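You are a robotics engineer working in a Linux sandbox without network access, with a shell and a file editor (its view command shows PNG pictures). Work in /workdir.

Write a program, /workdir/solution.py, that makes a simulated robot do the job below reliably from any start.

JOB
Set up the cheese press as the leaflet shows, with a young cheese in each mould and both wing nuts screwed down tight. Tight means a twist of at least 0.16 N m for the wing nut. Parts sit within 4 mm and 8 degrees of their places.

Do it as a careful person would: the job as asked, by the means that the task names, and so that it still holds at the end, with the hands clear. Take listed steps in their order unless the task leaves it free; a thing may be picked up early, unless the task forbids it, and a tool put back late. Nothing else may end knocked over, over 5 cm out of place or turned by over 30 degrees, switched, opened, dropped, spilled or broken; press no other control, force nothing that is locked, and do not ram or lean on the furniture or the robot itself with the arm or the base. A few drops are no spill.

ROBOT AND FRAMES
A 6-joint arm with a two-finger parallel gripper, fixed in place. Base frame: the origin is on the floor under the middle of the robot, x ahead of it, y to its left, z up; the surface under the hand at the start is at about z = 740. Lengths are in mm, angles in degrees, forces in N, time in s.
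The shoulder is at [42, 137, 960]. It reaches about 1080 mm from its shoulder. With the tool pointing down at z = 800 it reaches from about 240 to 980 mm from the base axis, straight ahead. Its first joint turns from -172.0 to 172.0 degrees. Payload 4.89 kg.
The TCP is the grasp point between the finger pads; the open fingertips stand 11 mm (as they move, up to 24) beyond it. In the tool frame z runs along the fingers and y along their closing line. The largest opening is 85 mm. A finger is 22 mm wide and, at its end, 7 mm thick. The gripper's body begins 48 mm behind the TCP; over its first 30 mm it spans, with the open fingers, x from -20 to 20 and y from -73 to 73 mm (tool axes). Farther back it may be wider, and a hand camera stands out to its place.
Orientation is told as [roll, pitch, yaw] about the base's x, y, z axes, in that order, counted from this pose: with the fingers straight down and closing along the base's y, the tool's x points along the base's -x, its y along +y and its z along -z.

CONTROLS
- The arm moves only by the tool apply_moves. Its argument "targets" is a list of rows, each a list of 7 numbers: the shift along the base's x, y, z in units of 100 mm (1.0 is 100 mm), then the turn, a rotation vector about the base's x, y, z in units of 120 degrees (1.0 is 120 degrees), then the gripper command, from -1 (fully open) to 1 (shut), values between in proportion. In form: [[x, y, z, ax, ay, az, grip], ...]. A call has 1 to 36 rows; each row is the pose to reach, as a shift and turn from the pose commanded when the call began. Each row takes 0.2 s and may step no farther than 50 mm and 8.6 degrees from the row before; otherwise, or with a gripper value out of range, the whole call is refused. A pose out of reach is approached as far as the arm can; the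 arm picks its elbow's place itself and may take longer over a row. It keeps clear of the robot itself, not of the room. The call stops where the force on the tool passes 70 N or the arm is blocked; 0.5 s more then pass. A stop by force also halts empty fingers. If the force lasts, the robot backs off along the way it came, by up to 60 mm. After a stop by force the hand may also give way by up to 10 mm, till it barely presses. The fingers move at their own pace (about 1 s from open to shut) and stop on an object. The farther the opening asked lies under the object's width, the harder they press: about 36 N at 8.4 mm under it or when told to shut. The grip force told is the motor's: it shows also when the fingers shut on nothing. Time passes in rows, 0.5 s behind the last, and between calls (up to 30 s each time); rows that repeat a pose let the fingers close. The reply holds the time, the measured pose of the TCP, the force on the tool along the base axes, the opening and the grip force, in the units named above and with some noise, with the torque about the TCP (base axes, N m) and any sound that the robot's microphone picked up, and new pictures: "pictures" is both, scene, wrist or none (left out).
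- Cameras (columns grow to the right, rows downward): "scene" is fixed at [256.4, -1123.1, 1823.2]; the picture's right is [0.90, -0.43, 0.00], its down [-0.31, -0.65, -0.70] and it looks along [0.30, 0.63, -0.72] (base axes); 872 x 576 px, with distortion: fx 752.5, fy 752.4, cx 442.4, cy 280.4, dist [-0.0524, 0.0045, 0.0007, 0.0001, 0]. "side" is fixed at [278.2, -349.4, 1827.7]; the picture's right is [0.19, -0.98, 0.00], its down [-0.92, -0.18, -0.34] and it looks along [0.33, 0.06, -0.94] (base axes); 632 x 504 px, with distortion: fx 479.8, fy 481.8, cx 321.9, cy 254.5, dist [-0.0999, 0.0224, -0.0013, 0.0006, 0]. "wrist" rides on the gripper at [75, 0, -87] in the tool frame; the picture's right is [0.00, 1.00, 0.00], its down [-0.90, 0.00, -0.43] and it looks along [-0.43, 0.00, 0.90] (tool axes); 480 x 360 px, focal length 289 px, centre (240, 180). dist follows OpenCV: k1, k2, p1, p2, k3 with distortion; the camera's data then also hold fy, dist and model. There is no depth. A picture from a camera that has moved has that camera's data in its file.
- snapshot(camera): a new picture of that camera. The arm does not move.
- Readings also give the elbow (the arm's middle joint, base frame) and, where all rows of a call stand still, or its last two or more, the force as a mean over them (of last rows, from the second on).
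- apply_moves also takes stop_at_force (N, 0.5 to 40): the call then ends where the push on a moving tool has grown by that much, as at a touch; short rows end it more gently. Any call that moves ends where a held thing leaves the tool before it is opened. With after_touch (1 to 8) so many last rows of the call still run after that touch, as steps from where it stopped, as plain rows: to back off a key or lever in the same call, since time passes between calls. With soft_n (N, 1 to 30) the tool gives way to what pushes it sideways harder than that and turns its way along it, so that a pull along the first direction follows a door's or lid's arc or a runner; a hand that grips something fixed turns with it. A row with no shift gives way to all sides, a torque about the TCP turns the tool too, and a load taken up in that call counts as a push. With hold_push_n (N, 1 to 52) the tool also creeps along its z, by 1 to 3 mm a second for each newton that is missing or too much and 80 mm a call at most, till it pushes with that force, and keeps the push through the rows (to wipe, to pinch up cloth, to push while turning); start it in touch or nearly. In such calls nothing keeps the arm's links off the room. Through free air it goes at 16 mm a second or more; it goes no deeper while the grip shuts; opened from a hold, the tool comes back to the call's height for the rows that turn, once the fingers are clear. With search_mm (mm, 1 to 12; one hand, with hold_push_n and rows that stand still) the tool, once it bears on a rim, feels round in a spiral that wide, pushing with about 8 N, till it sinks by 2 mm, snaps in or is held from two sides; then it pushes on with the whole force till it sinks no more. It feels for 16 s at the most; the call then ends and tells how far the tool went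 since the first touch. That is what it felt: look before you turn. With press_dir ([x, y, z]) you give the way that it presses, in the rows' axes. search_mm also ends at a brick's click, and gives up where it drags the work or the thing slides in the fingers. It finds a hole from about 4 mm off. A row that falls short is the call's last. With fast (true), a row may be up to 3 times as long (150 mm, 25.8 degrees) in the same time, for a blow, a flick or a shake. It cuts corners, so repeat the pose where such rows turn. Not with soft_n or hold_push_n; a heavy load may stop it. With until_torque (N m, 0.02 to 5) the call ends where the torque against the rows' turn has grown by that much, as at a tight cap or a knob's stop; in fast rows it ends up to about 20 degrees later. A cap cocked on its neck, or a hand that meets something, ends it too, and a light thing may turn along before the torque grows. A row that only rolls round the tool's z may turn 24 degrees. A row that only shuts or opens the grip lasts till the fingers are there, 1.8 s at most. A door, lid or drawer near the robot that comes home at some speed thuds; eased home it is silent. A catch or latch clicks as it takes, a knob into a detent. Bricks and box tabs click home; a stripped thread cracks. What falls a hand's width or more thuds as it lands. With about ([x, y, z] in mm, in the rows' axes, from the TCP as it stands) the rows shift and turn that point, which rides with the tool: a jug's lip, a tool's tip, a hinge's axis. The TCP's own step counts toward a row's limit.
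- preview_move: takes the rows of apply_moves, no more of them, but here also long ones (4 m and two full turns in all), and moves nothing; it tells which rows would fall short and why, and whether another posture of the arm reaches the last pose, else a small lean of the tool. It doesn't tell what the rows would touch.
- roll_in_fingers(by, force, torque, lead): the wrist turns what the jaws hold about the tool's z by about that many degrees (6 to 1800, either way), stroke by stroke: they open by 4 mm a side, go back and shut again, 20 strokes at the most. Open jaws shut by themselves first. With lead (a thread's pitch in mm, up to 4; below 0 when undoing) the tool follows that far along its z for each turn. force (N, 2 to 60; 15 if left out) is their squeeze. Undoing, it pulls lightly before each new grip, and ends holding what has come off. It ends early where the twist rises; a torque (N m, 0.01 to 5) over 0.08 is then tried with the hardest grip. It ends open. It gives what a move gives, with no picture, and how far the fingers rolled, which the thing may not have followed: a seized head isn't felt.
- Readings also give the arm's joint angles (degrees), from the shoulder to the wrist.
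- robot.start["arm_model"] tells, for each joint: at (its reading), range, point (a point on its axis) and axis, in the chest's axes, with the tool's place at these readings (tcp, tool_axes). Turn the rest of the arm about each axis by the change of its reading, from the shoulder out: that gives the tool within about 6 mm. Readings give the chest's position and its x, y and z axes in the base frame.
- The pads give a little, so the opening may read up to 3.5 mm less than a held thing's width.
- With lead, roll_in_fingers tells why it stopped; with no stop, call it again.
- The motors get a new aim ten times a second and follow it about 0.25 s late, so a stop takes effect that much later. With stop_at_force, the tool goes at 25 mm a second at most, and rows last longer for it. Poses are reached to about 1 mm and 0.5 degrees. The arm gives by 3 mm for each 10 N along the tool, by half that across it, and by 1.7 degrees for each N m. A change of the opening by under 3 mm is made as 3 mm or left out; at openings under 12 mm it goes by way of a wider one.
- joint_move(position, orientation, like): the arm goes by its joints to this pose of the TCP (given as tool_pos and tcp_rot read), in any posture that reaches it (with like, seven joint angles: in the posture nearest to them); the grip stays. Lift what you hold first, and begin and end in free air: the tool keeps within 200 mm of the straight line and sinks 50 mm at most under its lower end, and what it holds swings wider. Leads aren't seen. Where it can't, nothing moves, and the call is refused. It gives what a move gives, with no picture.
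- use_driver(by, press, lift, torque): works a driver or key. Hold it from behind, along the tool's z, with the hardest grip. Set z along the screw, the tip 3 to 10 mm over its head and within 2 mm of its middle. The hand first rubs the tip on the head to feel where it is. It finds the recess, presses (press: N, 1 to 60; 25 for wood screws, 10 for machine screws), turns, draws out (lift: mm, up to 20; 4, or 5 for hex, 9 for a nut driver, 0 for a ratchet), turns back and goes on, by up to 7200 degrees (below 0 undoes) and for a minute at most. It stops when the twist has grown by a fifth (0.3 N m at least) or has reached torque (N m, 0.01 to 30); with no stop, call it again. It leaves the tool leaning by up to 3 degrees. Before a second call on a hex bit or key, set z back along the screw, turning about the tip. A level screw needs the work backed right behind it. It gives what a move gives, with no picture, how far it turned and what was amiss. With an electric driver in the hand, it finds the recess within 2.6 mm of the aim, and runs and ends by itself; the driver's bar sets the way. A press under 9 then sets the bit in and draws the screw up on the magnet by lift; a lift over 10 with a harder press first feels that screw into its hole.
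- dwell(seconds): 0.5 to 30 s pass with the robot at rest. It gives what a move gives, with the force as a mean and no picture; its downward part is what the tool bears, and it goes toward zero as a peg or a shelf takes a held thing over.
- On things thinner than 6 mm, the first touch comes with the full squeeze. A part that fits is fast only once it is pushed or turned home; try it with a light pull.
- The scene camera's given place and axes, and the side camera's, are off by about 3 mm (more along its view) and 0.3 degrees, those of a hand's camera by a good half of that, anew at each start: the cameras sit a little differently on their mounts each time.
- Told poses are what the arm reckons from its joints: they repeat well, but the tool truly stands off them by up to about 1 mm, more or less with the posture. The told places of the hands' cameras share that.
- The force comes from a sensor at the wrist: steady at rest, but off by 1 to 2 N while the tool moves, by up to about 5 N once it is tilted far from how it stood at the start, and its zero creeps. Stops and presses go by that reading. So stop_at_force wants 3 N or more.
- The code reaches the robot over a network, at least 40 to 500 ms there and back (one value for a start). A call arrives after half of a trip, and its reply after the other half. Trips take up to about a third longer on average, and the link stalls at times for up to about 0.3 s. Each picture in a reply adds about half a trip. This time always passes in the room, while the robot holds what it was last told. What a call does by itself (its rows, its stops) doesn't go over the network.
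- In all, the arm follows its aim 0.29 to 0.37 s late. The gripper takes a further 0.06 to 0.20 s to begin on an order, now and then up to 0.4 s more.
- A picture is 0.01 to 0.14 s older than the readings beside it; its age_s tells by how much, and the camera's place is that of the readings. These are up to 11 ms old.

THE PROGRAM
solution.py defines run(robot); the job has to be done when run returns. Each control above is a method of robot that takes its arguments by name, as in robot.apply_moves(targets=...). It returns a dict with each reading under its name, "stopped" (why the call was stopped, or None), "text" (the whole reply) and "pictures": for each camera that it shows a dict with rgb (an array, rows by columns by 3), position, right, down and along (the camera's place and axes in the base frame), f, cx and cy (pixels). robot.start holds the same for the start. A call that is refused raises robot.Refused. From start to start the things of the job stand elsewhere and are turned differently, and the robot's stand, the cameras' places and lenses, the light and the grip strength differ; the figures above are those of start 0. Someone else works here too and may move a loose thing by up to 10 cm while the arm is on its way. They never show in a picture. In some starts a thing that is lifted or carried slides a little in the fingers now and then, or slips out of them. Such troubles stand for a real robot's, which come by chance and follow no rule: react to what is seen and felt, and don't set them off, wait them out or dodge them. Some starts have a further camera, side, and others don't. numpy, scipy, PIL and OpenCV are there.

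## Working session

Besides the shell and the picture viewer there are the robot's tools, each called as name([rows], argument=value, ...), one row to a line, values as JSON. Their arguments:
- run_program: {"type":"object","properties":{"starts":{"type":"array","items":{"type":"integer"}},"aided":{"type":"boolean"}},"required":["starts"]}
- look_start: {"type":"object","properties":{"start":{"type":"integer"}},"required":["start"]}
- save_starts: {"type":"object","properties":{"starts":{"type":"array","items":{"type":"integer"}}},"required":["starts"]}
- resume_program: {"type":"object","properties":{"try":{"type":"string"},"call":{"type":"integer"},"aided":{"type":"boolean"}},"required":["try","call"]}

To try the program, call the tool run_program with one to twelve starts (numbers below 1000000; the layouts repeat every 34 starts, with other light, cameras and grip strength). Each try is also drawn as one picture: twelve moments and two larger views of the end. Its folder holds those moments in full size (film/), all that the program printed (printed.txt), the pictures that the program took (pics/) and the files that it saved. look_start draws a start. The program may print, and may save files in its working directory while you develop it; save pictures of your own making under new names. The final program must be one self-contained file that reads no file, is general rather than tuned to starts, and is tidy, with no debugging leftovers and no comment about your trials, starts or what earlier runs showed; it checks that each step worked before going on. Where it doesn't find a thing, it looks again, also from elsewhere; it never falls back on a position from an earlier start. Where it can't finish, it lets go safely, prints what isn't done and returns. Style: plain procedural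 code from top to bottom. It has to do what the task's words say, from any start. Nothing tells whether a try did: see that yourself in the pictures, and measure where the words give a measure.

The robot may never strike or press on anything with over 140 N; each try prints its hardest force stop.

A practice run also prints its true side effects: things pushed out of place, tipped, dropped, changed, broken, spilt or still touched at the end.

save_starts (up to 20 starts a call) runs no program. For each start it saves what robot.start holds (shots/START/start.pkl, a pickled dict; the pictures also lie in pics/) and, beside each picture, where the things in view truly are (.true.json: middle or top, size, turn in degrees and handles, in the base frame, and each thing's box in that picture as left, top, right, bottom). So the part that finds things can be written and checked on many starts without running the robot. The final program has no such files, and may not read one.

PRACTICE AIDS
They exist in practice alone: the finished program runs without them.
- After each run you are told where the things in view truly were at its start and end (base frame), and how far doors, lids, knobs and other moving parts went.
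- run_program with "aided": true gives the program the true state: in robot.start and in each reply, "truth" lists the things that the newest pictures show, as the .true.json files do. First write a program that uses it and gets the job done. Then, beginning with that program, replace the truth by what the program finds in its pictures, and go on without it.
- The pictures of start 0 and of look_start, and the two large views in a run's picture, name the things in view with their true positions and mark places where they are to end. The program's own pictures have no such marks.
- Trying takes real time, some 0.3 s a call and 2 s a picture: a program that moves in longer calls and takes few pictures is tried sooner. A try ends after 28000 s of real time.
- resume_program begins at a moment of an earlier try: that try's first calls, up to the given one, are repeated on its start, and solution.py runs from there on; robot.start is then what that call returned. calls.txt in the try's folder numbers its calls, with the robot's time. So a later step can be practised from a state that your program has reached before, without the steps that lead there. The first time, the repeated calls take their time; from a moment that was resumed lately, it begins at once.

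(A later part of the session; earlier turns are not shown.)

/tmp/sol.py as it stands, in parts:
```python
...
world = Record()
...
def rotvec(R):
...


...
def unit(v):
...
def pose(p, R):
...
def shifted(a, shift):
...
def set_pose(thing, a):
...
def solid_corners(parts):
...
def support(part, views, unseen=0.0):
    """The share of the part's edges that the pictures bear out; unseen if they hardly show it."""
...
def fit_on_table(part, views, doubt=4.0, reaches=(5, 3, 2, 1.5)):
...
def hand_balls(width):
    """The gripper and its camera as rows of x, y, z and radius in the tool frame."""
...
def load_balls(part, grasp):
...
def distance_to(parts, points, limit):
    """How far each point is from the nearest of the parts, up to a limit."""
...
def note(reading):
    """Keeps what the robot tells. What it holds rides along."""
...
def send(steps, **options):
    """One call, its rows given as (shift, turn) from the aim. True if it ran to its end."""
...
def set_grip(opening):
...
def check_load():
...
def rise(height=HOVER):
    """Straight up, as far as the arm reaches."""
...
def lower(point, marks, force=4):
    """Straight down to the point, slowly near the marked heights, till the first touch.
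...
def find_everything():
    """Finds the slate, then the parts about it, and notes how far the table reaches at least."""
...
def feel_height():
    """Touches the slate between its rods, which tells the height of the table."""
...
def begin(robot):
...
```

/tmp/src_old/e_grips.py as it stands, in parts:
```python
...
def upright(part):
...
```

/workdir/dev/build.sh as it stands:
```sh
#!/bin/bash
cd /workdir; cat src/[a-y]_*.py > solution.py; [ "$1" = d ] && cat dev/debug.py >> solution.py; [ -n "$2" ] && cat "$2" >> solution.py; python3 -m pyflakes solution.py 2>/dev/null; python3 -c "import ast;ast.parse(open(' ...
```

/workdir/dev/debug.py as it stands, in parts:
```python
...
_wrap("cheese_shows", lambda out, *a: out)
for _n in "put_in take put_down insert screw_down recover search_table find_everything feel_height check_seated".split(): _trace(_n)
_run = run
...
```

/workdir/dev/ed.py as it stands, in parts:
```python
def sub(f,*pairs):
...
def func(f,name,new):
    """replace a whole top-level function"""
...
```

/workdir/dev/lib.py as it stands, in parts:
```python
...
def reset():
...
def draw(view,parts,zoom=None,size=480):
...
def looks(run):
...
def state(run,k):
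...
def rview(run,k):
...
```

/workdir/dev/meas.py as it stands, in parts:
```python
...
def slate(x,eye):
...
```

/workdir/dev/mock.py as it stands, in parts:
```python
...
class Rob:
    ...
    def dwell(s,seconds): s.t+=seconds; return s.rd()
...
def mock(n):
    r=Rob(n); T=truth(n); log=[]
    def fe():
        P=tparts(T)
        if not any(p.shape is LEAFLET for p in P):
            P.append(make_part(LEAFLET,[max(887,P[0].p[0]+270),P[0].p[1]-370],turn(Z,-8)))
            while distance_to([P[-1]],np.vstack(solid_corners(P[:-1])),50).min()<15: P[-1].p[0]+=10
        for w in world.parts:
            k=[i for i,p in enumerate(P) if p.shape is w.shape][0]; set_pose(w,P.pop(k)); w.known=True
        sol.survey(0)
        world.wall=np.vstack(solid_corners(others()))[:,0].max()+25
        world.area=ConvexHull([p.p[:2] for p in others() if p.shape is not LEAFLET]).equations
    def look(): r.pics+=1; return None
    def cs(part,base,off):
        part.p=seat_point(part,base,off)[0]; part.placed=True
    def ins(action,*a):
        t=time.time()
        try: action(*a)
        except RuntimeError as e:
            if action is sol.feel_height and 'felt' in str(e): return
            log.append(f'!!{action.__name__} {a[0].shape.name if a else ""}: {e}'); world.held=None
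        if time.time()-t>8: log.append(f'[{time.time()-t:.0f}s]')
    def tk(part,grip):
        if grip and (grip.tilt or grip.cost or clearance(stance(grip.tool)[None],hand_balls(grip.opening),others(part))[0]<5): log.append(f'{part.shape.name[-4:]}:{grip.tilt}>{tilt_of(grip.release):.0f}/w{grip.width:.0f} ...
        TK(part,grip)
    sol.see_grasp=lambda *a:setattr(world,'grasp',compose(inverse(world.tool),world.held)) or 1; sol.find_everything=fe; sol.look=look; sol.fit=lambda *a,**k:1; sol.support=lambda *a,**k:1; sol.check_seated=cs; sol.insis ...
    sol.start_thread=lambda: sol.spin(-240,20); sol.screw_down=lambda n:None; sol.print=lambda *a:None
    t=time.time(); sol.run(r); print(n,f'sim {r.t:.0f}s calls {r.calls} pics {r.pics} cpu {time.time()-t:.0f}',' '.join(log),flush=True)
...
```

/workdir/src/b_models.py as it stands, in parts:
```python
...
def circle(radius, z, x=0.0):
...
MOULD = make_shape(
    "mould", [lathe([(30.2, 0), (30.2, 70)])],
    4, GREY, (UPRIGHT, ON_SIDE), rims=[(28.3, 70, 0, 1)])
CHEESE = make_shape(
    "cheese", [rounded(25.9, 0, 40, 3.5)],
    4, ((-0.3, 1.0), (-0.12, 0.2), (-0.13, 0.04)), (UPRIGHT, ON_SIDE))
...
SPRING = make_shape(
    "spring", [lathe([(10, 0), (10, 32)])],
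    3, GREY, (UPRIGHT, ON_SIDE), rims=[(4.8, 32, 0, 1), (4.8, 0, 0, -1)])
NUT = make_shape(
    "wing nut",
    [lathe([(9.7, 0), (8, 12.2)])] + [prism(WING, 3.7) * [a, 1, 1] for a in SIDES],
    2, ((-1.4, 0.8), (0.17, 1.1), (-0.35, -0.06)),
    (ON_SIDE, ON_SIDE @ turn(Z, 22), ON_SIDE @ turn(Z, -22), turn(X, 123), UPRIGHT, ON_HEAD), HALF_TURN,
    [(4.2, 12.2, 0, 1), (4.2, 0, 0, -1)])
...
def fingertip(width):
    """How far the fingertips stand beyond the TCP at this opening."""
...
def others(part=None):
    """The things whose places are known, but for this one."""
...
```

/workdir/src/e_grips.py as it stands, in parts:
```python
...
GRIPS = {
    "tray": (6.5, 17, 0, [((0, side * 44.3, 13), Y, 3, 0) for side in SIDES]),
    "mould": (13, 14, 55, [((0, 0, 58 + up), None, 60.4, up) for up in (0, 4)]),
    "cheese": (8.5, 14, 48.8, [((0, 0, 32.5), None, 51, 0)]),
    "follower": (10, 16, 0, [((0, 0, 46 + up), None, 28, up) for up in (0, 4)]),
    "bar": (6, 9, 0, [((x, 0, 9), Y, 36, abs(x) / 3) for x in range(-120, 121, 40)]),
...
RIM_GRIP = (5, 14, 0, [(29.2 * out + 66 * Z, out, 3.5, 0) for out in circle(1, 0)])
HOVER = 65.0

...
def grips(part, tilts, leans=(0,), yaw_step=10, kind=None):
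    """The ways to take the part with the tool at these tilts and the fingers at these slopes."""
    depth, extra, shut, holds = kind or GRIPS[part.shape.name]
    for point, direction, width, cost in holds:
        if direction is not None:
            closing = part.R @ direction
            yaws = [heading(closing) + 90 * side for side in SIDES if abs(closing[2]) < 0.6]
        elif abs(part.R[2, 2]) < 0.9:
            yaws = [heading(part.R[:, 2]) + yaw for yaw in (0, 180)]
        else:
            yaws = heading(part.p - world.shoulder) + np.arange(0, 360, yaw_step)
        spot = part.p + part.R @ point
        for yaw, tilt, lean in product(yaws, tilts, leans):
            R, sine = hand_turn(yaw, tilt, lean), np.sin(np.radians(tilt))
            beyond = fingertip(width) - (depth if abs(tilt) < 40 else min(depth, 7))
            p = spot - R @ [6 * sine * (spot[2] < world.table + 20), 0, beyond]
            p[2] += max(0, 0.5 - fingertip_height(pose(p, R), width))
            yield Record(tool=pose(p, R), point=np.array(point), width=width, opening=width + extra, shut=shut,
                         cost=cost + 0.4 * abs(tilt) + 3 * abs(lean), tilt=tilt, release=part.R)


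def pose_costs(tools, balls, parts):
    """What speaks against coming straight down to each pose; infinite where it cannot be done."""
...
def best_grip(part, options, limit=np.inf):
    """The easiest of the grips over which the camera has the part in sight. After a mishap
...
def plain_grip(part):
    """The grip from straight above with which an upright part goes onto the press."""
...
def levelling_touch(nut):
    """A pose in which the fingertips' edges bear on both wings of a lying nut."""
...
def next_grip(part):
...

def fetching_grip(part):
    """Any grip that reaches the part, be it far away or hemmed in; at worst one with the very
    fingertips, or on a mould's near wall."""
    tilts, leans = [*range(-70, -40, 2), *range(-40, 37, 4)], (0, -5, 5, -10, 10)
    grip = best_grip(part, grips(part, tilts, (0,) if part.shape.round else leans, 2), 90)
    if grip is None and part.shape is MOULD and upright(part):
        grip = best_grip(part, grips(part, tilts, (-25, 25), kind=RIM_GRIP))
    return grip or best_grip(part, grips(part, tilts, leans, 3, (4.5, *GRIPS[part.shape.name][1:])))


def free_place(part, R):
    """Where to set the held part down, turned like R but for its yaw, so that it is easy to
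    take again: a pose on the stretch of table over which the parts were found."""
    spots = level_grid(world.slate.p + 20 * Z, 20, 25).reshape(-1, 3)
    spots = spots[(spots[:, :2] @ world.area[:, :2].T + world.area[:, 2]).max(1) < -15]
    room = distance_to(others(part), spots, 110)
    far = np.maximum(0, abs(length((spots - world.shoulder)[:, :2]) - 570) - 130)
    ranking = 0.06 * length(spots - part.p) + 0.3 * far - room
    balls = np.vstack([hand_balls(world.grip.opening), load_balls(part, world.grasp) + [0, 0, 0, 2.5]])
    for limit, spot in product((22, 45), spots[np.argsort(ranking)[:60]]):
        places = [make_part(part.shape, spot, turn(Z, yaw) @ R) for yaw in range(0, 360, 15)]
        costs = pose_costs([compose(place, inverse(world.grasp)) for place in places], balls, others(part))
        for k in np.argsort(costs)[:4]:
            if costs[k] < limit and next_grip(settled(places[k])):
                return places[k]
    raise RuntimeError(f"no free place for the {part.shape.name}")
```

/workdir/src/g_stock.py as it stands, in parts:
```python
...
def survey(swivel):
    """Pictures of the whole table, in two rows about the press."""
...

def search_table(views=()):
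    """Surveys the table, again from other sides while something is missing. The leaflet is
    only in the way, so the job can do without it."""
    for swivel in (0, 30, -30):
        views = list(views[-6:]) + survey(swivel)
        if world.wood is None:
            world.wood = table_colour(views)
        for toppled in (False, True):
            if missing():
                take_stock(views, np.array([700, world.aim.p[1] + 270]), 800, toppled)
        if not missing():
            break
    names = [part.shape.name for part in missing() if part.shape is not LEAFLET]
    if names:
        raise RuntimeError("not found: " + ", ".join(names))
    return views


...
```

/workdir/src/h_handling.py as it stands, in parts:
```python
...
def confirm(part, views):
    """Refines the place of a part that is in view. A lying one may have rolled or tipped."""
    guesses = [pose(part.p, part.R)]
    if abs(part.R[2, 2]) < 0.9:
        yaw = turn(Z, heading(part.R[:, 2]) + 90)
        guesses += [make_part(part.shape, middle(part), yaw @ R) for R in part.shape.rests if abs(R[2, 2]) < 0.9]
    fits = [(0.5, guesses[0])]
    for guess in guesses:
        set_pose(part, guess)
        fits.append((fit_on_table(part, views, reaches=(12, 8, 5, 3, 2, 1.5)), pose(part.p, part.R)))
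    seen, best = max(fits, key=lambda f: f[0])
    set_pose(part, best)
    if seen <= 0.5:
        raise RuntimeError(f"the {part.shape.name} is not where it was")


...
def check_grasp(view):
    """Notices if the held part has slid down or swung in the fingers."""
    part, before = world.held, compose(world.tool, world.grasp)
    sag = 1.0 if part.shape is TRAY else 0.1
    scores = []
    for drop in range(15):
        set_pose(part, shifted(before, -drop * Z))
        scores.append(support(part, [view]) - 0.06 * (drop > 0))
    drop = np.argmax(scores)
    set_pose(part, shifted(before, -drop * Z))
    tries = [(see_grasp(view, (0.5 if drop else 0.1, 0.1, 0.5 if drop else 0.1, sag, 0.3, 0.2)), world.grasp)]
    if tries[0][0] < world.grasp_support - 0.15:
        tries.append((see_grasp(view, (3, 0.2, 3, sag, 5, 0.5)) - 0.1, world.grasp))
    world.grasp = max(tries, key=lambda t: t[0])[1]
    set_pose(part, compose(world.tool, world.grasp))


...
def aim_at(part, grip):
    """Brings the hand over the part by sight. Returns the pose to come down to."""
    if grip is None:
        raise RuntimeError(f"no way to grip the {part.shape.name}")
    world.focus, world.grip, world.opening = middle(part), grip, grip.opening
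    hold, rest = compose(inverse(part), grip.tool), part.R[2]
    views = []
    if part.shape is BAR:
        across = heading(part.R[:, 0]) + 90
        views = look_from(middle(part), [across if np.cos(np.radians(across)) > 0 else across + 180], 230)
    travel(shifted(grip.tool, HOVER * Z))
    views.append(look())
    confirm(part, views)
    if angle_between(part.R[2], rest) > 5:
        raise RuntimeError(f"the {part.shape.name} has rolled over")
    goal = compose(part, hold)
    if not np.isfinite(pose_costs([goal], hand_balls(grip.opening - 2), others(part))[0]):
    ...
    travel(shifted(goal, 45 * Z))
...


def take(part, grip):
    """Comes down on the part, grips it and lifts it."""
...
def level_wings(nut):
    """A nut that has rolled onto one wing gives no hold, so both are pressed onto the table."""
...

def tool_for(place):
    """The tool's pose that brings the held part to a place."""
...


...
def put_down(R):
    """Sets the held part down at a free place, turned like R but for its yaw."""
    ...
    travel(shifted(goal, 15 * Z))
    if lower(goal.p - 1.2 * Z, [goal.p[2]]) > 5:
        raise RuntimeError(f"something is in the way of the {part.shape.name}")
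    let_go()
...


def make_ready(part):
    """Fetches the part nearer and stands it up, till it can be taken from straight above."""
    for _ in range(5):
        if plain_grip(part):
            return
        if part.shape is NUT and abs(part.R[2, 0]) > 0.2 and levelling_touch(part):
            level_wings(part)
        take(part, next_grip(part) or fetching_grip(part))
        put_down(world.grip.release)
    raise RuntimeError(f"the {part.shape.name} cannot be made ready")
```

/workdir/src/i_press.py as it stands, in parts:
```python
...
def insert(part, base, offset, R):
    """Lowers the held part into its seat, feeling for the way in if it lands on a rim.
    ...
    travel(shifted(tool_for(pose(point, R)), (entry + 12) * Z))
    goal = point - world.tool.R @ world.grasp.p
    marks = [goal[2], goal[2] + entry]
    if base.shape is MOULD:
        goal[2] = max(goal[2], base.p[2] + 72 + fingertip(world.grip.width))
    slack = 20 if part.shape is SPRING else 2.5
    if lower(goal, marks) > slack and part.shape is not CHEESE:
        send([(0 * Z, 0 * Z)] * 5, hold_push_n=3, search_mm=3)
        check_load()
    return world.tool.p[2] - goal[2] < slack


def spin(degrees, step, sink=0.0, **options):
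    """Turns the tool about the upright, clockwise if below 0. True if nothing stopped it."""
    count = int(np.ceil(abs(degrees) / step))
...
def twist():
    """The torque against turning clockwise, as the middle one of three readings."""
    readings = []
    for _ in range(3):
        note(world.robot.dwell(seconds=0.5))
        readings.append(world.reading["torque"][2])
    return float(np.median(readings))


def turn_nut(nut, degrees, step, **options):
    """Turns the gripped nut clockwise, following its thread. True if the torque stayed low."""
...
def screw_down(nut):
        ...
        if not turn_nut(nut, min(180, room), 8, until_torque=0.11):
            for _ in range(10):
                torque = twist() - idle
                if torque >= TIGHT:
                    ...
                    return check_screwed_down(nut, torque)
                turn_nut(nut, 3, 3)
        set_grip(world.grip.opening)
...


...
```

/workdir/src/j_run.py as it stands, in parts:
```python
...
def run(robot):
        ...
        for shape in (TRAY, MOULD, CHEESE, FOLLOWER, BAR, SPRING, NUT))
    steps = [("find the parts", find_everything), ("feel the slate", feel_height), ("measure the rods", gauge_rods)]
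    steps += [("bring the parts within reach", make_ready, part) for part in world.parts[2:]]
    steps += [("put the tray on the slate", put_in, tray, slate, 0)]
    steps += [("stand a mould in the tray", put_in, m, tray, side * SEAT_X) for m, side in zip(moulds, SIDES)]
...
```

```bash
cd /workdir; python3 - <<'E'
import sys; sys.path.insert(0,'dev')
from ed import *
sub('src/h_handling.py','''    drop = np.argmax(scores)
''','''    drop = np.argmax(scores) if max(scores) > 0.42 else 0
''',
'''    for guess in guesses:
        set_pose(part, guess)
        fits.append((fit_on_table(part, views, reaches=(12, 8, 5, 3, 2, 1.5)), pose(part.p, part.R)))
''','''    for guess, reaches in product(guesses, ((12, 8, 5, 3, 2, 1.5), (3, 2, 1.5))):
        set_pose(part, guess)
        fits.append((fit_on_table(part, views, reaches=reaches), pose(part.p, part.R)))
''',
'''[goal.p[2]]) > 5:
        raise RuntimeError(f"something''','''[goal.p[2]]) > 13:
        raise RuntimeError(f"something''',
'''def tool_for(place):''','''def drag_clear(part, touch):
    """Presses lightly on a hemmed-in part and draws it along the table to where it has more room."""
    goal, _ = aim_at(part, touch)
    lower(goal.p - 4 * Z, [goal.p[2]], force=3)
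    if abs(world.tool.p[2] - goal.p[2]) > 3:
        raise RuntimeError(f"the top of the {part.shape.name} was not felt")
    send([(touch.shift * k / 10, 0 * Z) for k in range(-1, 11) if k >= 0], hold_push_n=4)
    rise()
    part.p = part.p + touch.shift
    confirm(part, [look()])


def tool_for(place):''')
func('src/h_handling.py','make_ready','''
def make_ready(part):
    """Fetches the part nearer and stands it up, till it can be taken from straight above."""
    for _ in range(7):
        if plain_grip(part):
            return
        if part.shape is NUT and abs(part.R[2, 0]) > 0.2 and levelling_touch(part):
            level_wings(part)
        grip = next_grip(part) or fetching_grip(part)
        touch = None if grip else dragging_touch(part)
        if touch:
            drag_clear(part, touch)
        else:
            take(part, grip or awkward_grip(part))
            put_down(world.grip.release)
    raise RuntimeError(f"the {part.shape.name} cannot be made ready")
''')
sub('src/h_handling.py','for k in range(-1, 11) if k >= 0]','for k in range(11)]')
func('src/e_grips.py','fetching_grip','''
def fetching_grip(part):
    """Any grip that reaches the part, be it far away or in a tight spot."""
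    return best_grip(part, grips(part, TILTS, (0,) if part.shape.round else LEANS, 2), 90)


def awkward_grip(part):
    """The last resort: a grip on a mould's near wall, or one with the very fingertips."""
    on_wall = part.shape is MOULD and upright(part) and best_grip(part, grips(part, TILTS, (-25, 25), kind=RIM_GRIP))
    return on_wall or best_grip(part, grips(part, TILTS, LEANS, 3, (4.5, *GRIPS[part.shape.name][1:])))


def dragging_touch(part):
    """A pose in which the shut fingers bear on a low part's top, with the shift that gains most room."""
    corners = np.vstack(solid_corners([part]))
    top = corners[corners[:, 2] > corners[:, 2].max() - 0.5].mean(0)
    points = load_balls(part, part)[:, :3]
    shifts = [way for way in circle(25, 0) if distance_to(others(part), points + way / 5, 9).min()
              > distance_to(others(part), points, 9).min() - 0.5]
    if not shifts or (part.shape.round and upright(part)):
        return None
    shift = max(shifts, key=lambda way: np.sqrt(np.maximum(distance_to(others(part), points + way, 90), 0)).mean()
                + 0.02 * way @ unit(world.shoulder - top))
    tools = [pose(top - R @ [11 * np.sign(R[2, 0]) * -1, 0, fingertip(0)], R)
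             for R in (hand_turn(yaw, tilt) for yaw in range(0, 360, 10) for tilt in (-40, -25, -10, 0, 10, 25))]
    ends = pose_costs([shifted(tool, shift) for tool in tools], hand_balls(0), others(part))
    return best_grip(part, [Record(tool=tool, width=0, opening=0, shift=shift, cost=cost + 50 * abs(tool.R[2, 0]))
                            for tool, cost in zip(tools, ends)])
''')
sub('src/e_grips.py','HOVER = 65.0','''TILTS, LEANS = [*range(-70, -40, 2), *range(-40, 37, 4)], (0, -5, 5, -10, 10)
HOVER = 65.0''',
'''            yield Record(tool=pose(p, R), point=np.array(point), width=width, opening=width + extra, shut=shut,
                         cost=cost + 0.4 * abs(tilt) + 3 * abs(lean), tilt=tilt, release=part.R)
''','''            if not lean or fingertip(width) - (spot - p) @ R[:, 2] - abs(R[2, 1]) * width / 2 > 1.5:
                yield Record(tool=pose(p, R), point=np.array(point), width=width, opening=width + extra, shut=shut,
                             cost=cost + 0.4 * abs(tilt) + 3 * abs(lean), tilt=tilt, release=part.R)
''',
"11 * np.sign(R[2, 0]) * -1","-11 * np.sign(R[2, 0].round(3))")
sub('src/i_press.py','''    goal = point - world.tool.R @ world.grasp.p
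    marks = [goal[2], goal[2] + entry]
    if base.shape is MOULD:
        goal[2] = max(goal[2], base.p[2] + 72 + fingertip(world.grip.width))
    slack = 20 if part.shape is SPRING else 2.5
    if lower(goal, marks) > slack and part.shape is not CHEESE:
        send([(0 * Z, 0 * Z)] * 5, hold_push_n=3, search_mm=3)
        check_load()
    return world.tool.p[2] - goal[2] < slack
''','''    goal = point - world.tool.R @ world.grasp.p
    marks = [goal[2], goal[2] + entry]
    if base.shape is MOULD:
        goal[2] = max(goal[2], base.p[2] + 72 + fingertip(world.grip.width))
    slack = 20 if part.shape is SPRING else 2.5
    if lower(goal, marks) < slack:
        return True
    check_grasp(look())
    if part.p[2] - point[2] > slack and part.shape is not CHEESE:
        send([(0 * Z, 0 * Z)] * 5, hold_push_n=3, search_mm=3)
        check_load()
    return part.p[2] - point[2] < slack
''',
'''    readings = []
    for _ in range(3):
        note(world.robot.dwell(seconds=0.5))
''','''    readings = [world.reading["torque"][2]]
    for _ in range(2):
        note(world.robot.dwell(seconds=0.5))
''',
'''            for _ in range(10):
                torque''','''            for _ in range(22):
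                torque''','turn_nut(nut, 3, 3)','turn_nut(nut, 2, 2)')
sub('src/g_stock.py','''        raise RuntimeError("not found: " + ", ".join(names))
    return views
''','''        raise RuntimeError("not found: " + ", ".join(names))
    world.survey = views
''','def search_table(views=()):','def search_table():','''    for swivel in (0, 30, -30):
        views = list(views[-6:]) + survey(swivel)''','''    views = []
    for swivel in (0, 30, -30):
        views = views[-6:] + survey(swivel)''')
open('/workdir/src/g_stock.py','a').write('''def refine_places():
    """Once the table's height and the camera's seat are measured, the survey tells more."""
    for part in others(world.slate):
        before = pose(part.p, part.R)
        if fit_on_table(part, world.survey) < 0.55:
            set_pose(part, before)


''')
sub('src/j_run.py','''("measure the rods", gauge_rods)]
    steps += [("bring''','''("measure the rods", gauge_rods)]
    steps += [("find the parts", refine_places)]
    steps += [("bring''')
sub('dev/debug.py','"put_in take put_down','"drag_clear level_wings put_in take put_down')
sub('dev/mock.py','sol.see_grasp=','world.survey=[]; sol.check_grasp=lambda v:None; sol.drag_clear=dc; sol.see_grasp=','    def tk(part,grip):','''    def dc(part,touch):
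        log.append(f'DRAG {part.shape.name} {touch.shift.round()} c{touch.cost:.0f}'); sol.aim_at(part,touch); part.p=part.p+touch.shift
    def tk(part,grip):''', "f'{part.shape.name[-4:]}:{grip.tilt}>","f'{part.shape.name[-4:]}:{grip.tilt}L{np.degrees(np.arcsin(abs(grip.tool.R[2,1]))):.0f}>")
E
tail -25 src/g_stock.py; cd dev; export OMP_NUM_THREADS=1; (python3 mock.py $(seq 0 2 33) > /tmp/m0.txt 2>&1 &) ; python3 mock.py $(seq 1 2 33) > /tmp/m1.txt 2>&1; sleep 20; cat /tmp/m0.txt /tmp/m1.txt | sort -n | cut -c1-330
```

```text
    for part in world.parts:
        part.p[2] += change


def gauge_rods():
    """Measures the rods from several sides, and with them how the camera sits on the hand."""
    slate, before = world.slate, pose(world.slate.p, world.slate.R)
    world.opening, world.focus = OPEN, slate.p
    tips = [slate.p + slate.R @ [side * ROD_X, 0, ROD_TOP - 25] for side in SIDES]
    views = [view for tip in tips for view in look_around(tip, 100, 195)]
    slate.R, slate.p[2] = stood_up(slate.R), world.table
    fit_on_table(slate, views)
    if fit(slate, views, (2, 2, 0, 0.15, 0.15, 1), mount_leeway=(1.5, 1.5, 1.5, 0.3, 0.3, 0.3)) < 0.5:
        raise RuntimeError("the slate is not where it was")
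    move_press(before)


def refine_places():
    """Once the table's height and the camera's seat are measured, the survey tells more."""
    for part in others(world.slate):
        before = pose(part.p, part.R)
        if fit_on_table(part, world.survey) < 0.55:
            set_pose(part, before)


0 sim 483s calls 190 pics 89 cpu 5  nut:0L0>32/w44/c19/g17  nut:12L0>90/w44/c5/g13  nut:30L0>0/w44/c12/g9  nut:-20L0>0/w44/c8/g23
1 sim 466s calls 181 pics 84 cpu 6 ower:-56L0>0/w28/c26/g12  nut:0L0>32/w44/c19/g17  nut:0L0>32/w44/c19/g17
2 sim 461s calls 180 pics 84 cpu 6 eese:-16L0>0/w51/c6/g25  nut:0L0>32/w44/c19/g17  nut:30L0>0/w44/c12/g18
3 sim 457s calls 179 pics 84 cpu 6 ould:-28L0>0/w60/c11/g13  nut:30L0>0/w44/c12/g18  nut:0L0>32/w44/c19/g17
4 sim 454s calls 179 pics 84 cpu 7 ower:-20L0>0/w28/c8/g25  nut:30L0>0/w44/c12/g14  nut:0L0>32/w44/c19/g17
5 sim 440s calls 170 pics 79 cpu 4  nut:0L0>32/w44/c19/g17  nut:-30L0>24/w44/c26/g18
6 sim 455s calls 178 pics 84 cpu 9 ring:-16L0>0/w20/c6/g25  nut:0L0>32/w44/c19/g17  nut:0L0>32/w44/c19/g17 bar:0L0>0/w36/c0/g4
7 sim 441s calls 168 pics 79 cpu 5  nut:0L0>32/w44/c19/g9  nut:0L0>32/w44/c19/g10 ring:0L0>0/w20/c0/g4
8 sim 497s calls 190 pics 89 cpu 6  nut:8L5>90/w44/c18/g17  nut:30L0>0/w44/c12/g14  nut:24L0>90/w44/c10/g12  nut:30L0>0/w44/c12/g9
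9 sim 513s calls 201 pics 94 cpu 10 eese:32L0>0/w51/c13/g20 ring:12L0>0/w20/c5/g25  nut:0L0>32/w44/c19/g17  nut:0L0>32/w44/c19/g17
10 sim 464s calls 180 pics 84 cpu 10 ould:-12L0>0/w60/c5/g25  nut:30L0>0/w44/c12/g18  nut:30L0>0/w44/c12/g18
11 sim 483s calls 190 pics 89 cpu 19 ould:-32L0>0/w60/c17/g5  nut:35L0>0/w44/c14/g14  nut:30L0>0/w44/c12/g13 ring:20L0>0/w20/c8/g20 [13s]
12 sim 442s calls 170 pics 79 cpu 5  nut:30L0>0/w44/c12/g18  nut:30L0>0/w44/c12/g18 bar:0L0>0/w36/c0/g3
13 sim 575s calls 223 pics 105 cpu 16 bar:-20L0>0/w36/c8/g17 ower:36L0>0/w28/c14/g17 ring:-52L0>0/w20/c21/g8  nut:20L0>90/w19/c33/g9  nut:0L0>32/w44/c19/g8  nut:30L0>0/w44/c12/g18  nut:20L0>0/w44/c8/g20
14 sim 447s calls 170 pics 79 cpu 6  nut:30L0>0/w44/c12/g11  nut:30L0>0/w44/c12/g18
15 sim 463s calls 181 pics 84 cpu 11 ower:-24L0>0/w28/c10/g25  nut:0L0>32/w44/c19/g17  nut:30L0>0/w44/c12/g18
16 sim 456s calls 178 pics 84 cpu 11 ould:-20L0>0/w60/c8/g25  nut:0L0>32/w44/c19/g17  nut:0L0>32/w44/c19/g17 bar:0L0>0/w36/c0/g3
17 sim 469s calls 180 pics 85 cpu 5 bar:-24L5>0/w36/c51/g10  nut:0L0>32/w44/c19/g13  nut:30L0>0/w44/c12/g18
18 sim 532s calls 205 pics 94 cpu 12 ould:-16L0>0/w60/c6/g25 ower:-58L0>0/w28/c23/g9  nut:20L0>90/w44/c8/g18  nut:0L0>32/w44/c19/g11  nut:30L0>0/w44/c12/g10 bar:0L0>0/w36/c0/g4
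19 sim 475s calls 190 pics 89 cpu 8 eese:-44L0>0/w51/c18/g25  nut:0L0>32/w44/c19/g17  nut:0L0>32/w44/c19/g14  nut:-16L0>0/w44/c6/g7
20 sim 461s calls 180 pics 84 cpu 8 ower:-28L0>0/w28/c11/g15  nut:30L0>0/w44/c12/g14  nut:30L0>0/w44/c12/g12
21 sim 492s calls 191 pics 89 cpu 12 ower:-20L0>0/w28/c8/g25  nut:-28L5>90/w44/c26/g8  nut:-30L0>24/w44/c26/g15  nut:30L0>0/w44/c12/g18
22 sim 520s calls 201 pics 95 cpu 21 bar:-24L0>0/w36/c10/g17 ower:-58L5>0/w28/c38/g4 [11s] ring:28L0>0/w20/c11/g25  nut:0L0>32/w44/c19/g11  nut:30L0>0/w44/c12/g8
23 sim 458s calls 178 pics 84 cpu 6 eese:-16L0>0/w51/c6/g25  nut:30L0>0/w44/c12/g18  nut:0L0>32/w44/c19/g17
24 sim 441s calls 170 pics 79 cpu 6  nut:0L0>32/w44/c19/g17  nut:30L0>0/w44/c12/g18
25 sim 516s calls 201 pics 94 cpu 23 ould:-24L0>0/w60/c10/g25 ring:-8L0>0/w20/c3/g16 [9s]  nut:30L0>0/w44/c12/g18 ring:-16L0>0/w20/c6/g25  nut:30L0>0/w44/c12/g18
26 sim 463s calls 179 pics 84 cpu 9 eese:-12L0>0/w51/c5/g25  nut:30L0>0/w44/c12/g18  nut:0L0>32/w44/c19/g17
27 sim 482s calls 188 pics 89 cpu 8 ower:28L0>0/w28/c11/g23  nut:0L0>32/w44/c19/g17  nut:-40L0>90/w44/c16/g12  nut:0L0>32/w44/c19/g17
28 sim 507s calls 201 pics 95 cpu 14 bar:-24L0>0/w36/c10/g17 ower:-12L0>0/w28/c5/g25  nut:0L0>32/w44/c19/g17  nut:0L0>32/w44/c19/g17
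29 sim 501s calls 194 pics 92 cpu 8 DRAG bar [-23. -10.   0.] c28 bar:0L5>0/w36/c15/g16 eese:16L0>0/w51/c6/g25  nut:30L0>0/w44/c12/g18  nut:0L0>32/w44/c19/g17
30 sim 497s calls 192 pics 89 cpu 17 ould:-24L25>0/w4/c85/g13 ower:20L0>0/w28/c8/g25  nut:30L0>0/w44/c12/g4  nut:0L0>32/w44/c19/g17
31 sim 490s calls 189 pics 89 cpu 9 ower:-60L0>0/w28/c24/g13  nut:-32L0>90/w44/c13/g5  nut:30L0>0/w44/c12/g18  nut:0L0>32/w44/c19/g17
32 sim 438s calls 169 pics 79 cpu 7  nut:30L0>0/w44/c12/g18  nut:0L0>32/w44/c19/g17
33 sim 442s calls 170 pics 79 cpu 7  nut:15L0>24/w44/c20/g13  nut:30L0>0/w44/c12/g18
```

```bash
cd /workdir; cat > dev/exp4.py <<'E'

def _run(robot):
    begin(robot); find_everything(); feel_height()
    cheese = min((p for p in world.parts if p.shape is CHEESE), key=lambda n: n.p[0])
    y = round(world.slate.p[1])
    shut = 47.8 if 300 < y < 330 else 46.5 if y > 360 else 44
    grip = plain_grip(cheese); grip.shut = shut
    goal, _ = aim_at(cheese, grip); lower(goal.p, [])
    set_grip(shut); print(shut, [(note(robot.dwell(seconds=2)), world.width, world.reading["finger_force"])[1:] for _ in range(5)])
    set_grip(70); rise()
E
dev/build.sh d dev/exp4.py
```

```text
1534 solution.py
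```

run_program(starts=[3,52,30], aided=true)

```text
start 3: the program ran to its end; ended at 72 s after 30 calls; force stops 0; side effects: none; picture: runs/021_start3/film.png
truly, at the start (base frame, mm): cheese press slate middle [725.0, 315.0, 834.0], turned -86.0 degrees; whey tray middle [501.0, 260.0, 750.0], turned 18.0 degrees; cheese mould middle [945.0, 489.0, 775.0], turned -28.0 degrees; young cheese middle [523.0, 490.0, 760.0], turned 122.0 degrees; beech follower middle [615.0, 524.0, 768.0], turned -8.0 degrees; press spring middle [606.0, 435.0, 756.0], turned -102.0 degrees; cheese mould middle [593.0, 40.0, 775.0], turned 6.0 degrees; young cheese middle [703.0, -20.0, 760.0], turned -2.0 degrees; beech follower middle [510.0, -18.0, 768.0], turned -96.0 degrees; press spring middle [925.0, 285.0, 756.0], turned -21.0 degrees; oak press bar middle [838.0, 300.0, 748.0], turned -90.0 degrees; wing nut middle [574.0, 628.0, 749.0], turned -79.0 degrees; wing nut middle [709.0, 93.0, 749.0], turned 6.0 degrees
truly, at the end (base frame, mm): cheese press slate middle [725.0, 315.0, 834.0], turned -86.0 degrees; whey tray middle [501.0, 260.0, 750.0], turned 18.0 degrees; cheese mould middle [945.0, 489.0, 775.0], turned -28.0 degrees; young cheese middle [523.0, 489.0, 760.0], turned 122.0 degrees; beech follower middle [615.0, 524.0, 768.0], turned -8.0 degrees; press spring middle [606.0, 435.0, 756.0], turned -102.0 degrees; cheese mould middle [593.0, 40.0, 775.0], turned 6.0 degrees; young cheese middle [703.0, -20.0, 760.0], turned -2.0 degrees; beech follower middle [510.0, -18.0, 768.0], turned -96.0 degrees; press spring middle [925.0, 285.0, 756.0], turned -21.0 degrees; oak press bar middle [838.0, 300.0, 748.0], turned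 -90.0 degrees; wing nut middle [574.0, 628.0, 749.0], turned -79.0 degrees; wing nut middle [709.0, 93.0, 749.0], turned 6.0 degrees
47.8 [(49.9, 5.7), (49.9, 6.0), (49.9, 6.0), (49.9, 6.2), (49.9, 5.6)]
sim 72.1 cpu 9

start 52: the program ran to its end; ended at 64 s after 30 calls; force stops 0; side effects: none; picture: runs/021_start52/film.png
truly, at the start (base frame, mm): cheese press slate middle [739.0, 376.0, 834.0], turned -91.0 degrees; whey tray middle [559.0, 412.0, 750.0], turned 102.0 degrees; cheese mould middle [734.0, 660.0, 775.0], turned 170.0 degrees; young cheese middle [538.0, 577.0, 760.0], turned -42.0 degrees; beech follower middle [923.0, 600.0, 768.0], turned 63.0 degrees; press spring middle [608.0, 624.0, 756.0], turned -22.0 degrees; cheese mould middle [745.0, 21.0, 775.0], turned 81.0 degrees; young cheese middle [756.0, 152.0, 760.0], turned -76.0 degrees; beech follower middle [615.0, 22.0, 768.0], turned 10.0 degrees; press spring middle [583.0, 194.0, 756.0], turned 72.0 degrees; oak press bar middle [839.0, 365.0, 748.0], turned -89.0 degrees; wing nut middle [964.0, 357.0, 749.0], turned 104.0 degrees; wing nut middle [474.0, 141.0, 749.0], turned 169.0 degrees
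truly, at the end (base frame, mm): cheese press slate middle [739.0, 376.0, 834.0], turned -91.0 degrees; whey tray middle [559.0, 412.0, 750.0], turned 102.0 degrees; cheese mould middle [734.0, 660.0, 775.0], turned 170.0 degrees; young cheese middle [537.0, 578.0, 760.0], turned -42.0 degrees; beech follower middle [923.0, 600.0, 768.0], turned 63.0 degrees; press spring middle [608.0, 624.0, 756.0], turned -22.0 degrees; cheese mould middle [745.0, 21.0, 775.0], turned 81.0 degrees; young cheese middle [756.0, 152.0, 760.0], turned -76.0 degrees; beech follower middle [615.0, 22.0, 768.0], turned 10.0 degrees; press spring middle [583.0, 194.0, 756.0], turned 72.0 degrees; oak press bar middle [839.0, 365.0, 748.0], turned -89.0 degrees; wing nut middle [964.0, 357.0, 749.0], turned 104.0 degrees; wing nut middle [474.0, 141.0, 749.0], turned 169.0 degrees
46.5 [(49.6, 8.9), (49.6, 8.7), (49.6, 9.2), (49.6, 8.8), (49.6, 9.4)]
sim 64.4 cpu 9

start 30: the program ran to its end; ended at 34 s after 16 calls; force stops 0; side effects: none; picture: runs/021_start30/film.png
truly, at the start (base frame, mm): cheese press slate middle [781.0, 267.0, 834.0], turned -85.0 degrees; whey tray middle [543.0, 293.0, 750.0], turned 42.0 degrees; cheese mould middle [996.0, 499.0, 775.0], turned 118.0 degrees; young cheese middle [832.0, 460.0, 760.0], turned -165.0 degrees; beech follower middle [951.0, 361.0, 768.0], turned -173.0 degrees; press spring middle [620.0, 468.0, 756.0], turned -129.0 degrees; cheese mould middle [700.0, 38.0, 775.0], turned -32.0 degrees; young cheese middle [713.0, -72.0, 760.0], turned 144.0 degrees; beech follower middle [545.0, 125.0, 768.0], turned -95.0 degrees; press spring middle [661.0, 138.0, 756.0], turned 141.0 degrees; oak press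 bar middle [888.0, 250.0, 748.0], turned -90.0 degrees; wing nut middle [951.0, 239.0, 749.0], turned -13.0 degrees; wing nut middle [742.0, -167.0, 749.0], turned 57.0 degrees
truly, at the end (base frame, mm): cheese press slate middle [781.0, 267.0, 834.0], turned -85.0 degrees; whey tray middle [543.0, 293.0, 750.0], turned 42.0 degrees; cheese mould middle [996.0, 499.0, 775.0], turned 118.0 degrees; young cheese middle [832.0, 460.0, 760.0], turned -165.0 degrees; beech follower middle [951.0, 361.0, 768.0], turned -173.0 degrees; press spring middle [620.0, 468.0, 756.0], turned -129.0 degrees; cheese mould middle [700.0, 38.0, 775.0], turned -32.0 degrees; young cheese middle [713.0, -72.0, 760.0], turned 144.0 degrees; beech follower middle [545.0, 125.0, 768.0], turned -95.0 degrees; press spring middle [661.0, 138.0, 756.0], turned 141.0 degrees; oak press bar middle [888.0, 250.0, 748.0], turned -90.0 degrees; wing nut middle [951.0, 239.0, 749.0], turned -13.0 degrees; wing nut middle [742.0, -167.0, 749.0], turned 57.0 degrees; cheese press leaflet middle [1063.0, -29.0, 873.0], turned -91.0 degrees
Traceback (most recent call last):
  File "solution.py", line 1521, in run
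    try: _run(_Spy(robot))
         ~~~~^^^^^^^^^^^^^
  File "solution.py", line 1527, in _run
    begin(robot); find_everything(); feel_height()
                                     ~~~~~~~~~~~^^
  File "solution.py", line 1501, in g
    try: return f(*a, **k)
                ~^^^^^^^^^
  File "solution.py", line 988, in feel_height
    raise RuntimeError("the slate is not where it was")
RuntimeError: the slate is not where it was

sim 33.4 cpu 9
```

```bash
cd /workdir; grep -v '^    [0-9]' runs/021_start30/log.txt | tail -14 | cut -c1-200; cd dev; OMP_NUM_THREADS=1 python3 - <<'E'
from lib import *
run='021_start30'; reset(); k=len(looks(run))-1; state(run,k); v=rview(run,k); a=draw(v,[world.slate])
try: confirm(world.slate,[v])
except RuntimeError as e: print(e)
print(support(world.slate,[v]),world.slate.p)
cv2.imwrite('v.png',np.hstack([a,draw(v,[world.slate])])[::,::])
E
```

```text
  detect slate [([770.6, 268.2, 740.0], 95, 0)]
search_table cpu 1
  fit slate v6 [4.0, 4.0, 0, 0, 0, 8] s=0.58 moved [5.2, -0.7, 0.0] [0.0, 0.0, 0.3] at [775.7, 267.6, 740.0] err [-5.3, 0.6, 0.0] tilt 0.0/0 dyaw 0.6
  detect leaflet [([1068.2, -24.9, 740.0], 2, 0)]
  detect tray [([539.3, 290.8, 740.0], 42, 0)]
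  detect bar [([880.4, 251.5, 740.0], 90, 0)]
  detect mould [([697.6, 38.7, 740.0], 0, 0), ([987.9, 499.5, 740.0], 0, 0)]
  detect follower [([542.1, 125.5, 740.0], 0, 0), ([947.4, 362.5, 740.0], 0, 0)]
  detect cheese [([824.5, 460.2, 740.0], 0, 0), ([710.5, -70.9, 740.0], 0, 0)]
  detect spring [([657.9, 139.1, 740.0], 0, 0), ([616.5, 466.7, 740.0], 0, 0)]
  detect wing nut [([727.8, -158.9, 749.7], 58, 90), ([942.0, 251.7, 749.7], -10, 90)]
feel_height cpu 9
  fit slate v1 [4.0, 4.0, 0, 0, 0, 8] s=0.49 moved [1.0, 1.7, 0.0] [0.0, 0.0, -0.3] at [776.8, 269.2, 740.0] err [-4.2, 2.2, 0.0] tilt 0.0/0 dyaw 0.3
!! feel_height the slate is not where it was
0.5757575757575758 [779.18 265.82 740.  ]
```

View /workdir/dev/v.png

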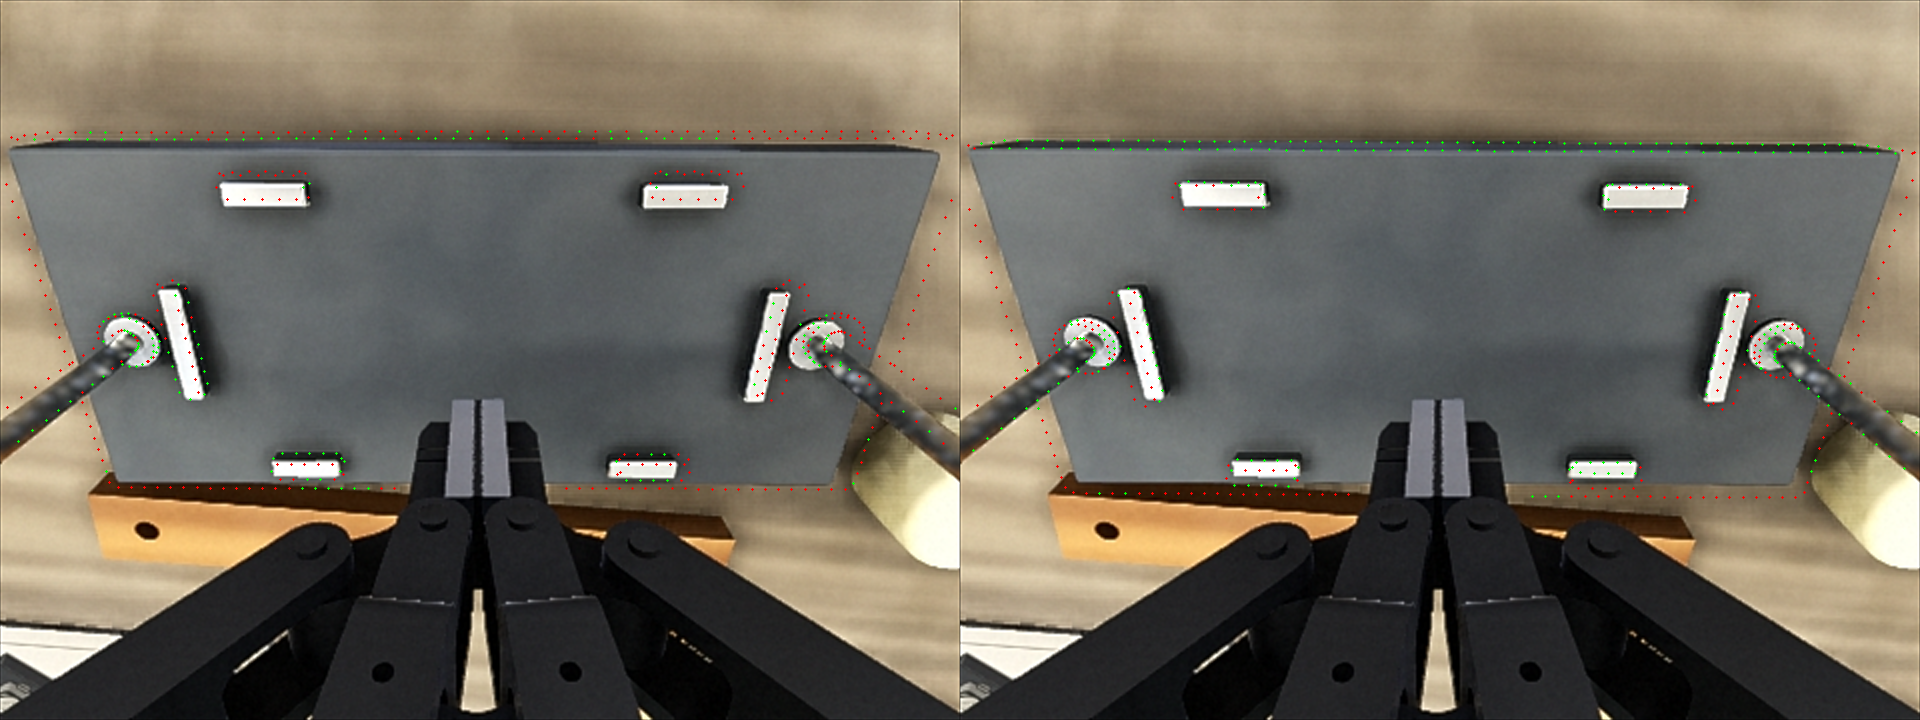

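```bash
cd /workdir; grep -h -m1 'gauge_rods' runs/01[3-9]*/log.txt | sort -u | cut -c1-100; cd dev; OMP_NUM_THREADS=1 python3 - <<'E'
from lib import *
import os
for run in sorted(os.listdir('/workdir/runs')):
    if run[:3] not in ('013','019','021'): continue
    L=looks(run); a,b=L[0]['mount'],L[-1]['mount']
    print(run,a[0],(b[0]-a[0])@a[1],rotvec(a[1].T@b[1]),L[0]['f'])
E
```

```text
  gauge_rods mount [73.06, 0.22, -87.77] [-19.84, -20.02, 88.5] table 739.7 wall 1085
  gauge_rods mount [73.07, 0.26, -87.72] [-19.85, -20.04, 88.53] table 740.0 wall 1085
  gauge_rods mount [73.24, 0.19, -87.85] [-19.88, -20.02, 88.38] table 739.9 wall 893
  gauge_rods mount [73.53, 0.21, -87.2] [-19.73, -19.88, 88.36] table 740.2 wall 1114
  gauge_rods mount [73.66, -0.37, -86.34] [-19.87, -19.87, 88.56] table 739.4 wall 1179
  gauge_rods mount [74.64, 0.01, -86.8] [-20.05, -19.96, 88.36] table 739.7 wall 1065
  gauge_rods mount [74.65, -0.03, -86.94] [-20.03, -19.96, 88.3] table 739.7 wall 1065
  gauge_rods mount [74.71, 0.12, -86.71] [-20.05, -19.99, 88.36] table 739.7 wall 1065
  gauge_rods mount [74.79, 0.05, -86.33] [-20.09, -20.01, 88.34] table 739.2 wall 1065
  gauge_rods mount [74.83, -0.16, -86.8] [-20.08, -19.96, 88.35] table 739.7 wall 1065
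  gauge_rods mount [75.12, -0.7, -87.78] [-20.01, -20.01, 88.18] table 739.8 wall 1132
  gauge_rods mount [75.13, -1.02, -88.77] [-20.05, -19.92, 88.43] table 739.4 wall 1083
  gauge_rods mount [75.24, -0.47, -87.65] [-19.85, -19.87, 88.44] table 739.4 wall 1195
  gauge_rods mount [75.39, -0.51, -89.91] [-20.03, -20.01, 88.32] table 740.5 wall 1084
  gauge_rods mount [75.47, -0.85, -86.95] [-19.94, -19.91, 88.48] table 739.0 wall 1141
  gauge_rods mount [75.49, -0.67, -86.92] [-19.92, -19.93, 88.42] table 739.0 wall 1142
  gauge_rods mount [75.49, -0.8, -86.82] [-19.95, -19.91, 88.46] table 739.0 wall 1141
  gauge_rods mount [75.5, -0.62, -86.78] [-19.9, -19.95, 88.44] table 739.0 wall 1141
  gauge_rods mount [75.54, -0.67, -87.06] [-19.92, -19.94, 88.45] table 739.0 wall 1142
  gauge_rods mount [75.62, -0.17, -88.21] [-20.01, -20.0, 88.07] table 740.5 wall 1125
  gauge_rods mount [75.63, -0.91, -88.08] [-20.22, -20.12, 88.52] table 740.5 wall 1045
  gauge_rods mount [75.85, -0.85, -87.68] [-20.14, -19.79, 88.34] table 740.0 wall 1130
  gauge_rods mount [75.96, -1.16, -88.55] [-20.14, -19.99, 88.25] table 740.1 wall 1081
  gauge_rods mount [75.98, -1.15, -88.8] [-20.13, -19.99, 88.28] table 740.1 wall 1081
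  gauge_rods mount [76.02, 0.52, -86.52] [-19.87, -19.8, 88.38] table 739.2 wall 1148
  gauge_rods mount [76.08, -1.09, -88.5] [-20.17, -20.05, 88.21] table 740.1 wall 1081
  gauge_rods mount [76.11, 1.12, -87.18] [-19.83, -20.17, 88.47] table 739.2 wall 1175
  gauge_rods mount [76.71, 0.13, -91.09] [-19.92, -20.01, 88.37] table 739.2 wall 1065
  gauge_rods mount [76.73, 0.25, -90.77] [-19.9, -20.03, 88.41] table 738.9 wall 1065
  gauge_rods mount [76.79, 0.26, -91.15] [-19.9, -20.02, 88.44] table 739.2 wall 1065
  gauge_rods mount [77.41, -1.24, -91.25] [-19.88, -19.94, 88.31] table 739.6 wall 1237
  gauge_rods mount [77.54, -0.11, -90.6] [-19.92, -19.99, 88.45] table 739.5 wall 1046
  gauge_rods mount [78.59, 0.34, -89.48] [-20.01, -19.8, 88.36] table 739.7 wall 1124
013_start0 [ 74.2   -0.7  -86.86] [-0.21 -0.77 -1.72] [-0.3   0.04  0.23] 288.6
013_start10 [ 75.25   0.6  -86.87] [-1.89  0.97 -2.06] [-0.07  0.05  0.11] 288.6
013_start14 [ 74.8    0.43 -87.1 ] [-1.62 -0.79 -2.62] [-0.2   0.21 -0.21] 288.6
013_start2 [ 74.45  -0.68 -87.03] [ 0.16  0.39 -3.  ] [-0.1   0.07  0.  ] 288.6
013_start3 [ 74.3   0.  -86.9] [-0.98 -0.61 -1.47] [-0.1   0.18 -0.17] 288.6
013_start33 [ 75.95   0.4  -86.87] [-1.07  0.45  0.  ] [0.03 0.07 0.13] 288.6
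013_start5 [ 75.35   0.85 -87.13] [-0.65  2.21  0.27] [ 0.13  0.02 -0.09] 288.6
013_start7 [ 75.    0.9 -86.7] [-1.06  0.19 -0.02] [0.08 0.06 0.09] 288.6
019_start34 [ 75.8   0.2 -87. ] [-0.09 -0.27 -4.76] [-0.04 -0.06  0.14] 288.6
019_start42 [ 74.55   0.4  -87.07] [ 0.08 -1.69 -0.71] [0.12 0.08 0.05] 288.6
019_start45 [ 74.5  -0.1 -87.2] [-0.78 -1.26 -1.34] [-0.01  0.26 -0.02] 288.6
019_start47 [ 75.1    0.83 -86.96] [ 0.29 -0.82 -0.63] [ 0.01 -0.25  0.12] 288.6
019_start51 [ 74.75   0.65 -87.07] [-1.17  0.35  1.25] [ 0.   -0.1   0.13] 288.6
019_start52 [ 74.5    0.73 -87.1 ] [-0.45  0.89 -0.14] [ 0.14 -0.1  -0.02] 288.6
019_start56 [ 74.9   0.8 -87. ] [-2.04 -0.43 -4.91] [ 0.14 -0.02 -0.08] 288.6
019_start63 [ 76.05  -0.53 -87.03] [ 0.65  0.87 -1.69] [-0.06  0.07 -0.37] 288.6
019_start64 [ 74.65   0.7  -86.77] [-1.17 -0.15 -1.05] [ 0.21 -0.07  0.08] 288.6
019_start65 [ 75.3   -0.92 -86.7 ] [ 1.24 -2.31 -4.12] [-0.02  0.09 -0.  ] 288.6
021_start3 [ 74.3   0.  -86.9] [0. 0. 0.] [0. 0. 0.] 288.6
021_start30 [ 76.15   0.23 -86.87] [0. 0. 0.] [0. 0. 0.] 288.6
021_start52 [ 74.5    0.73 -87.1 ] [0. 0. 0.] [0. 0. 0.] 288.6
```

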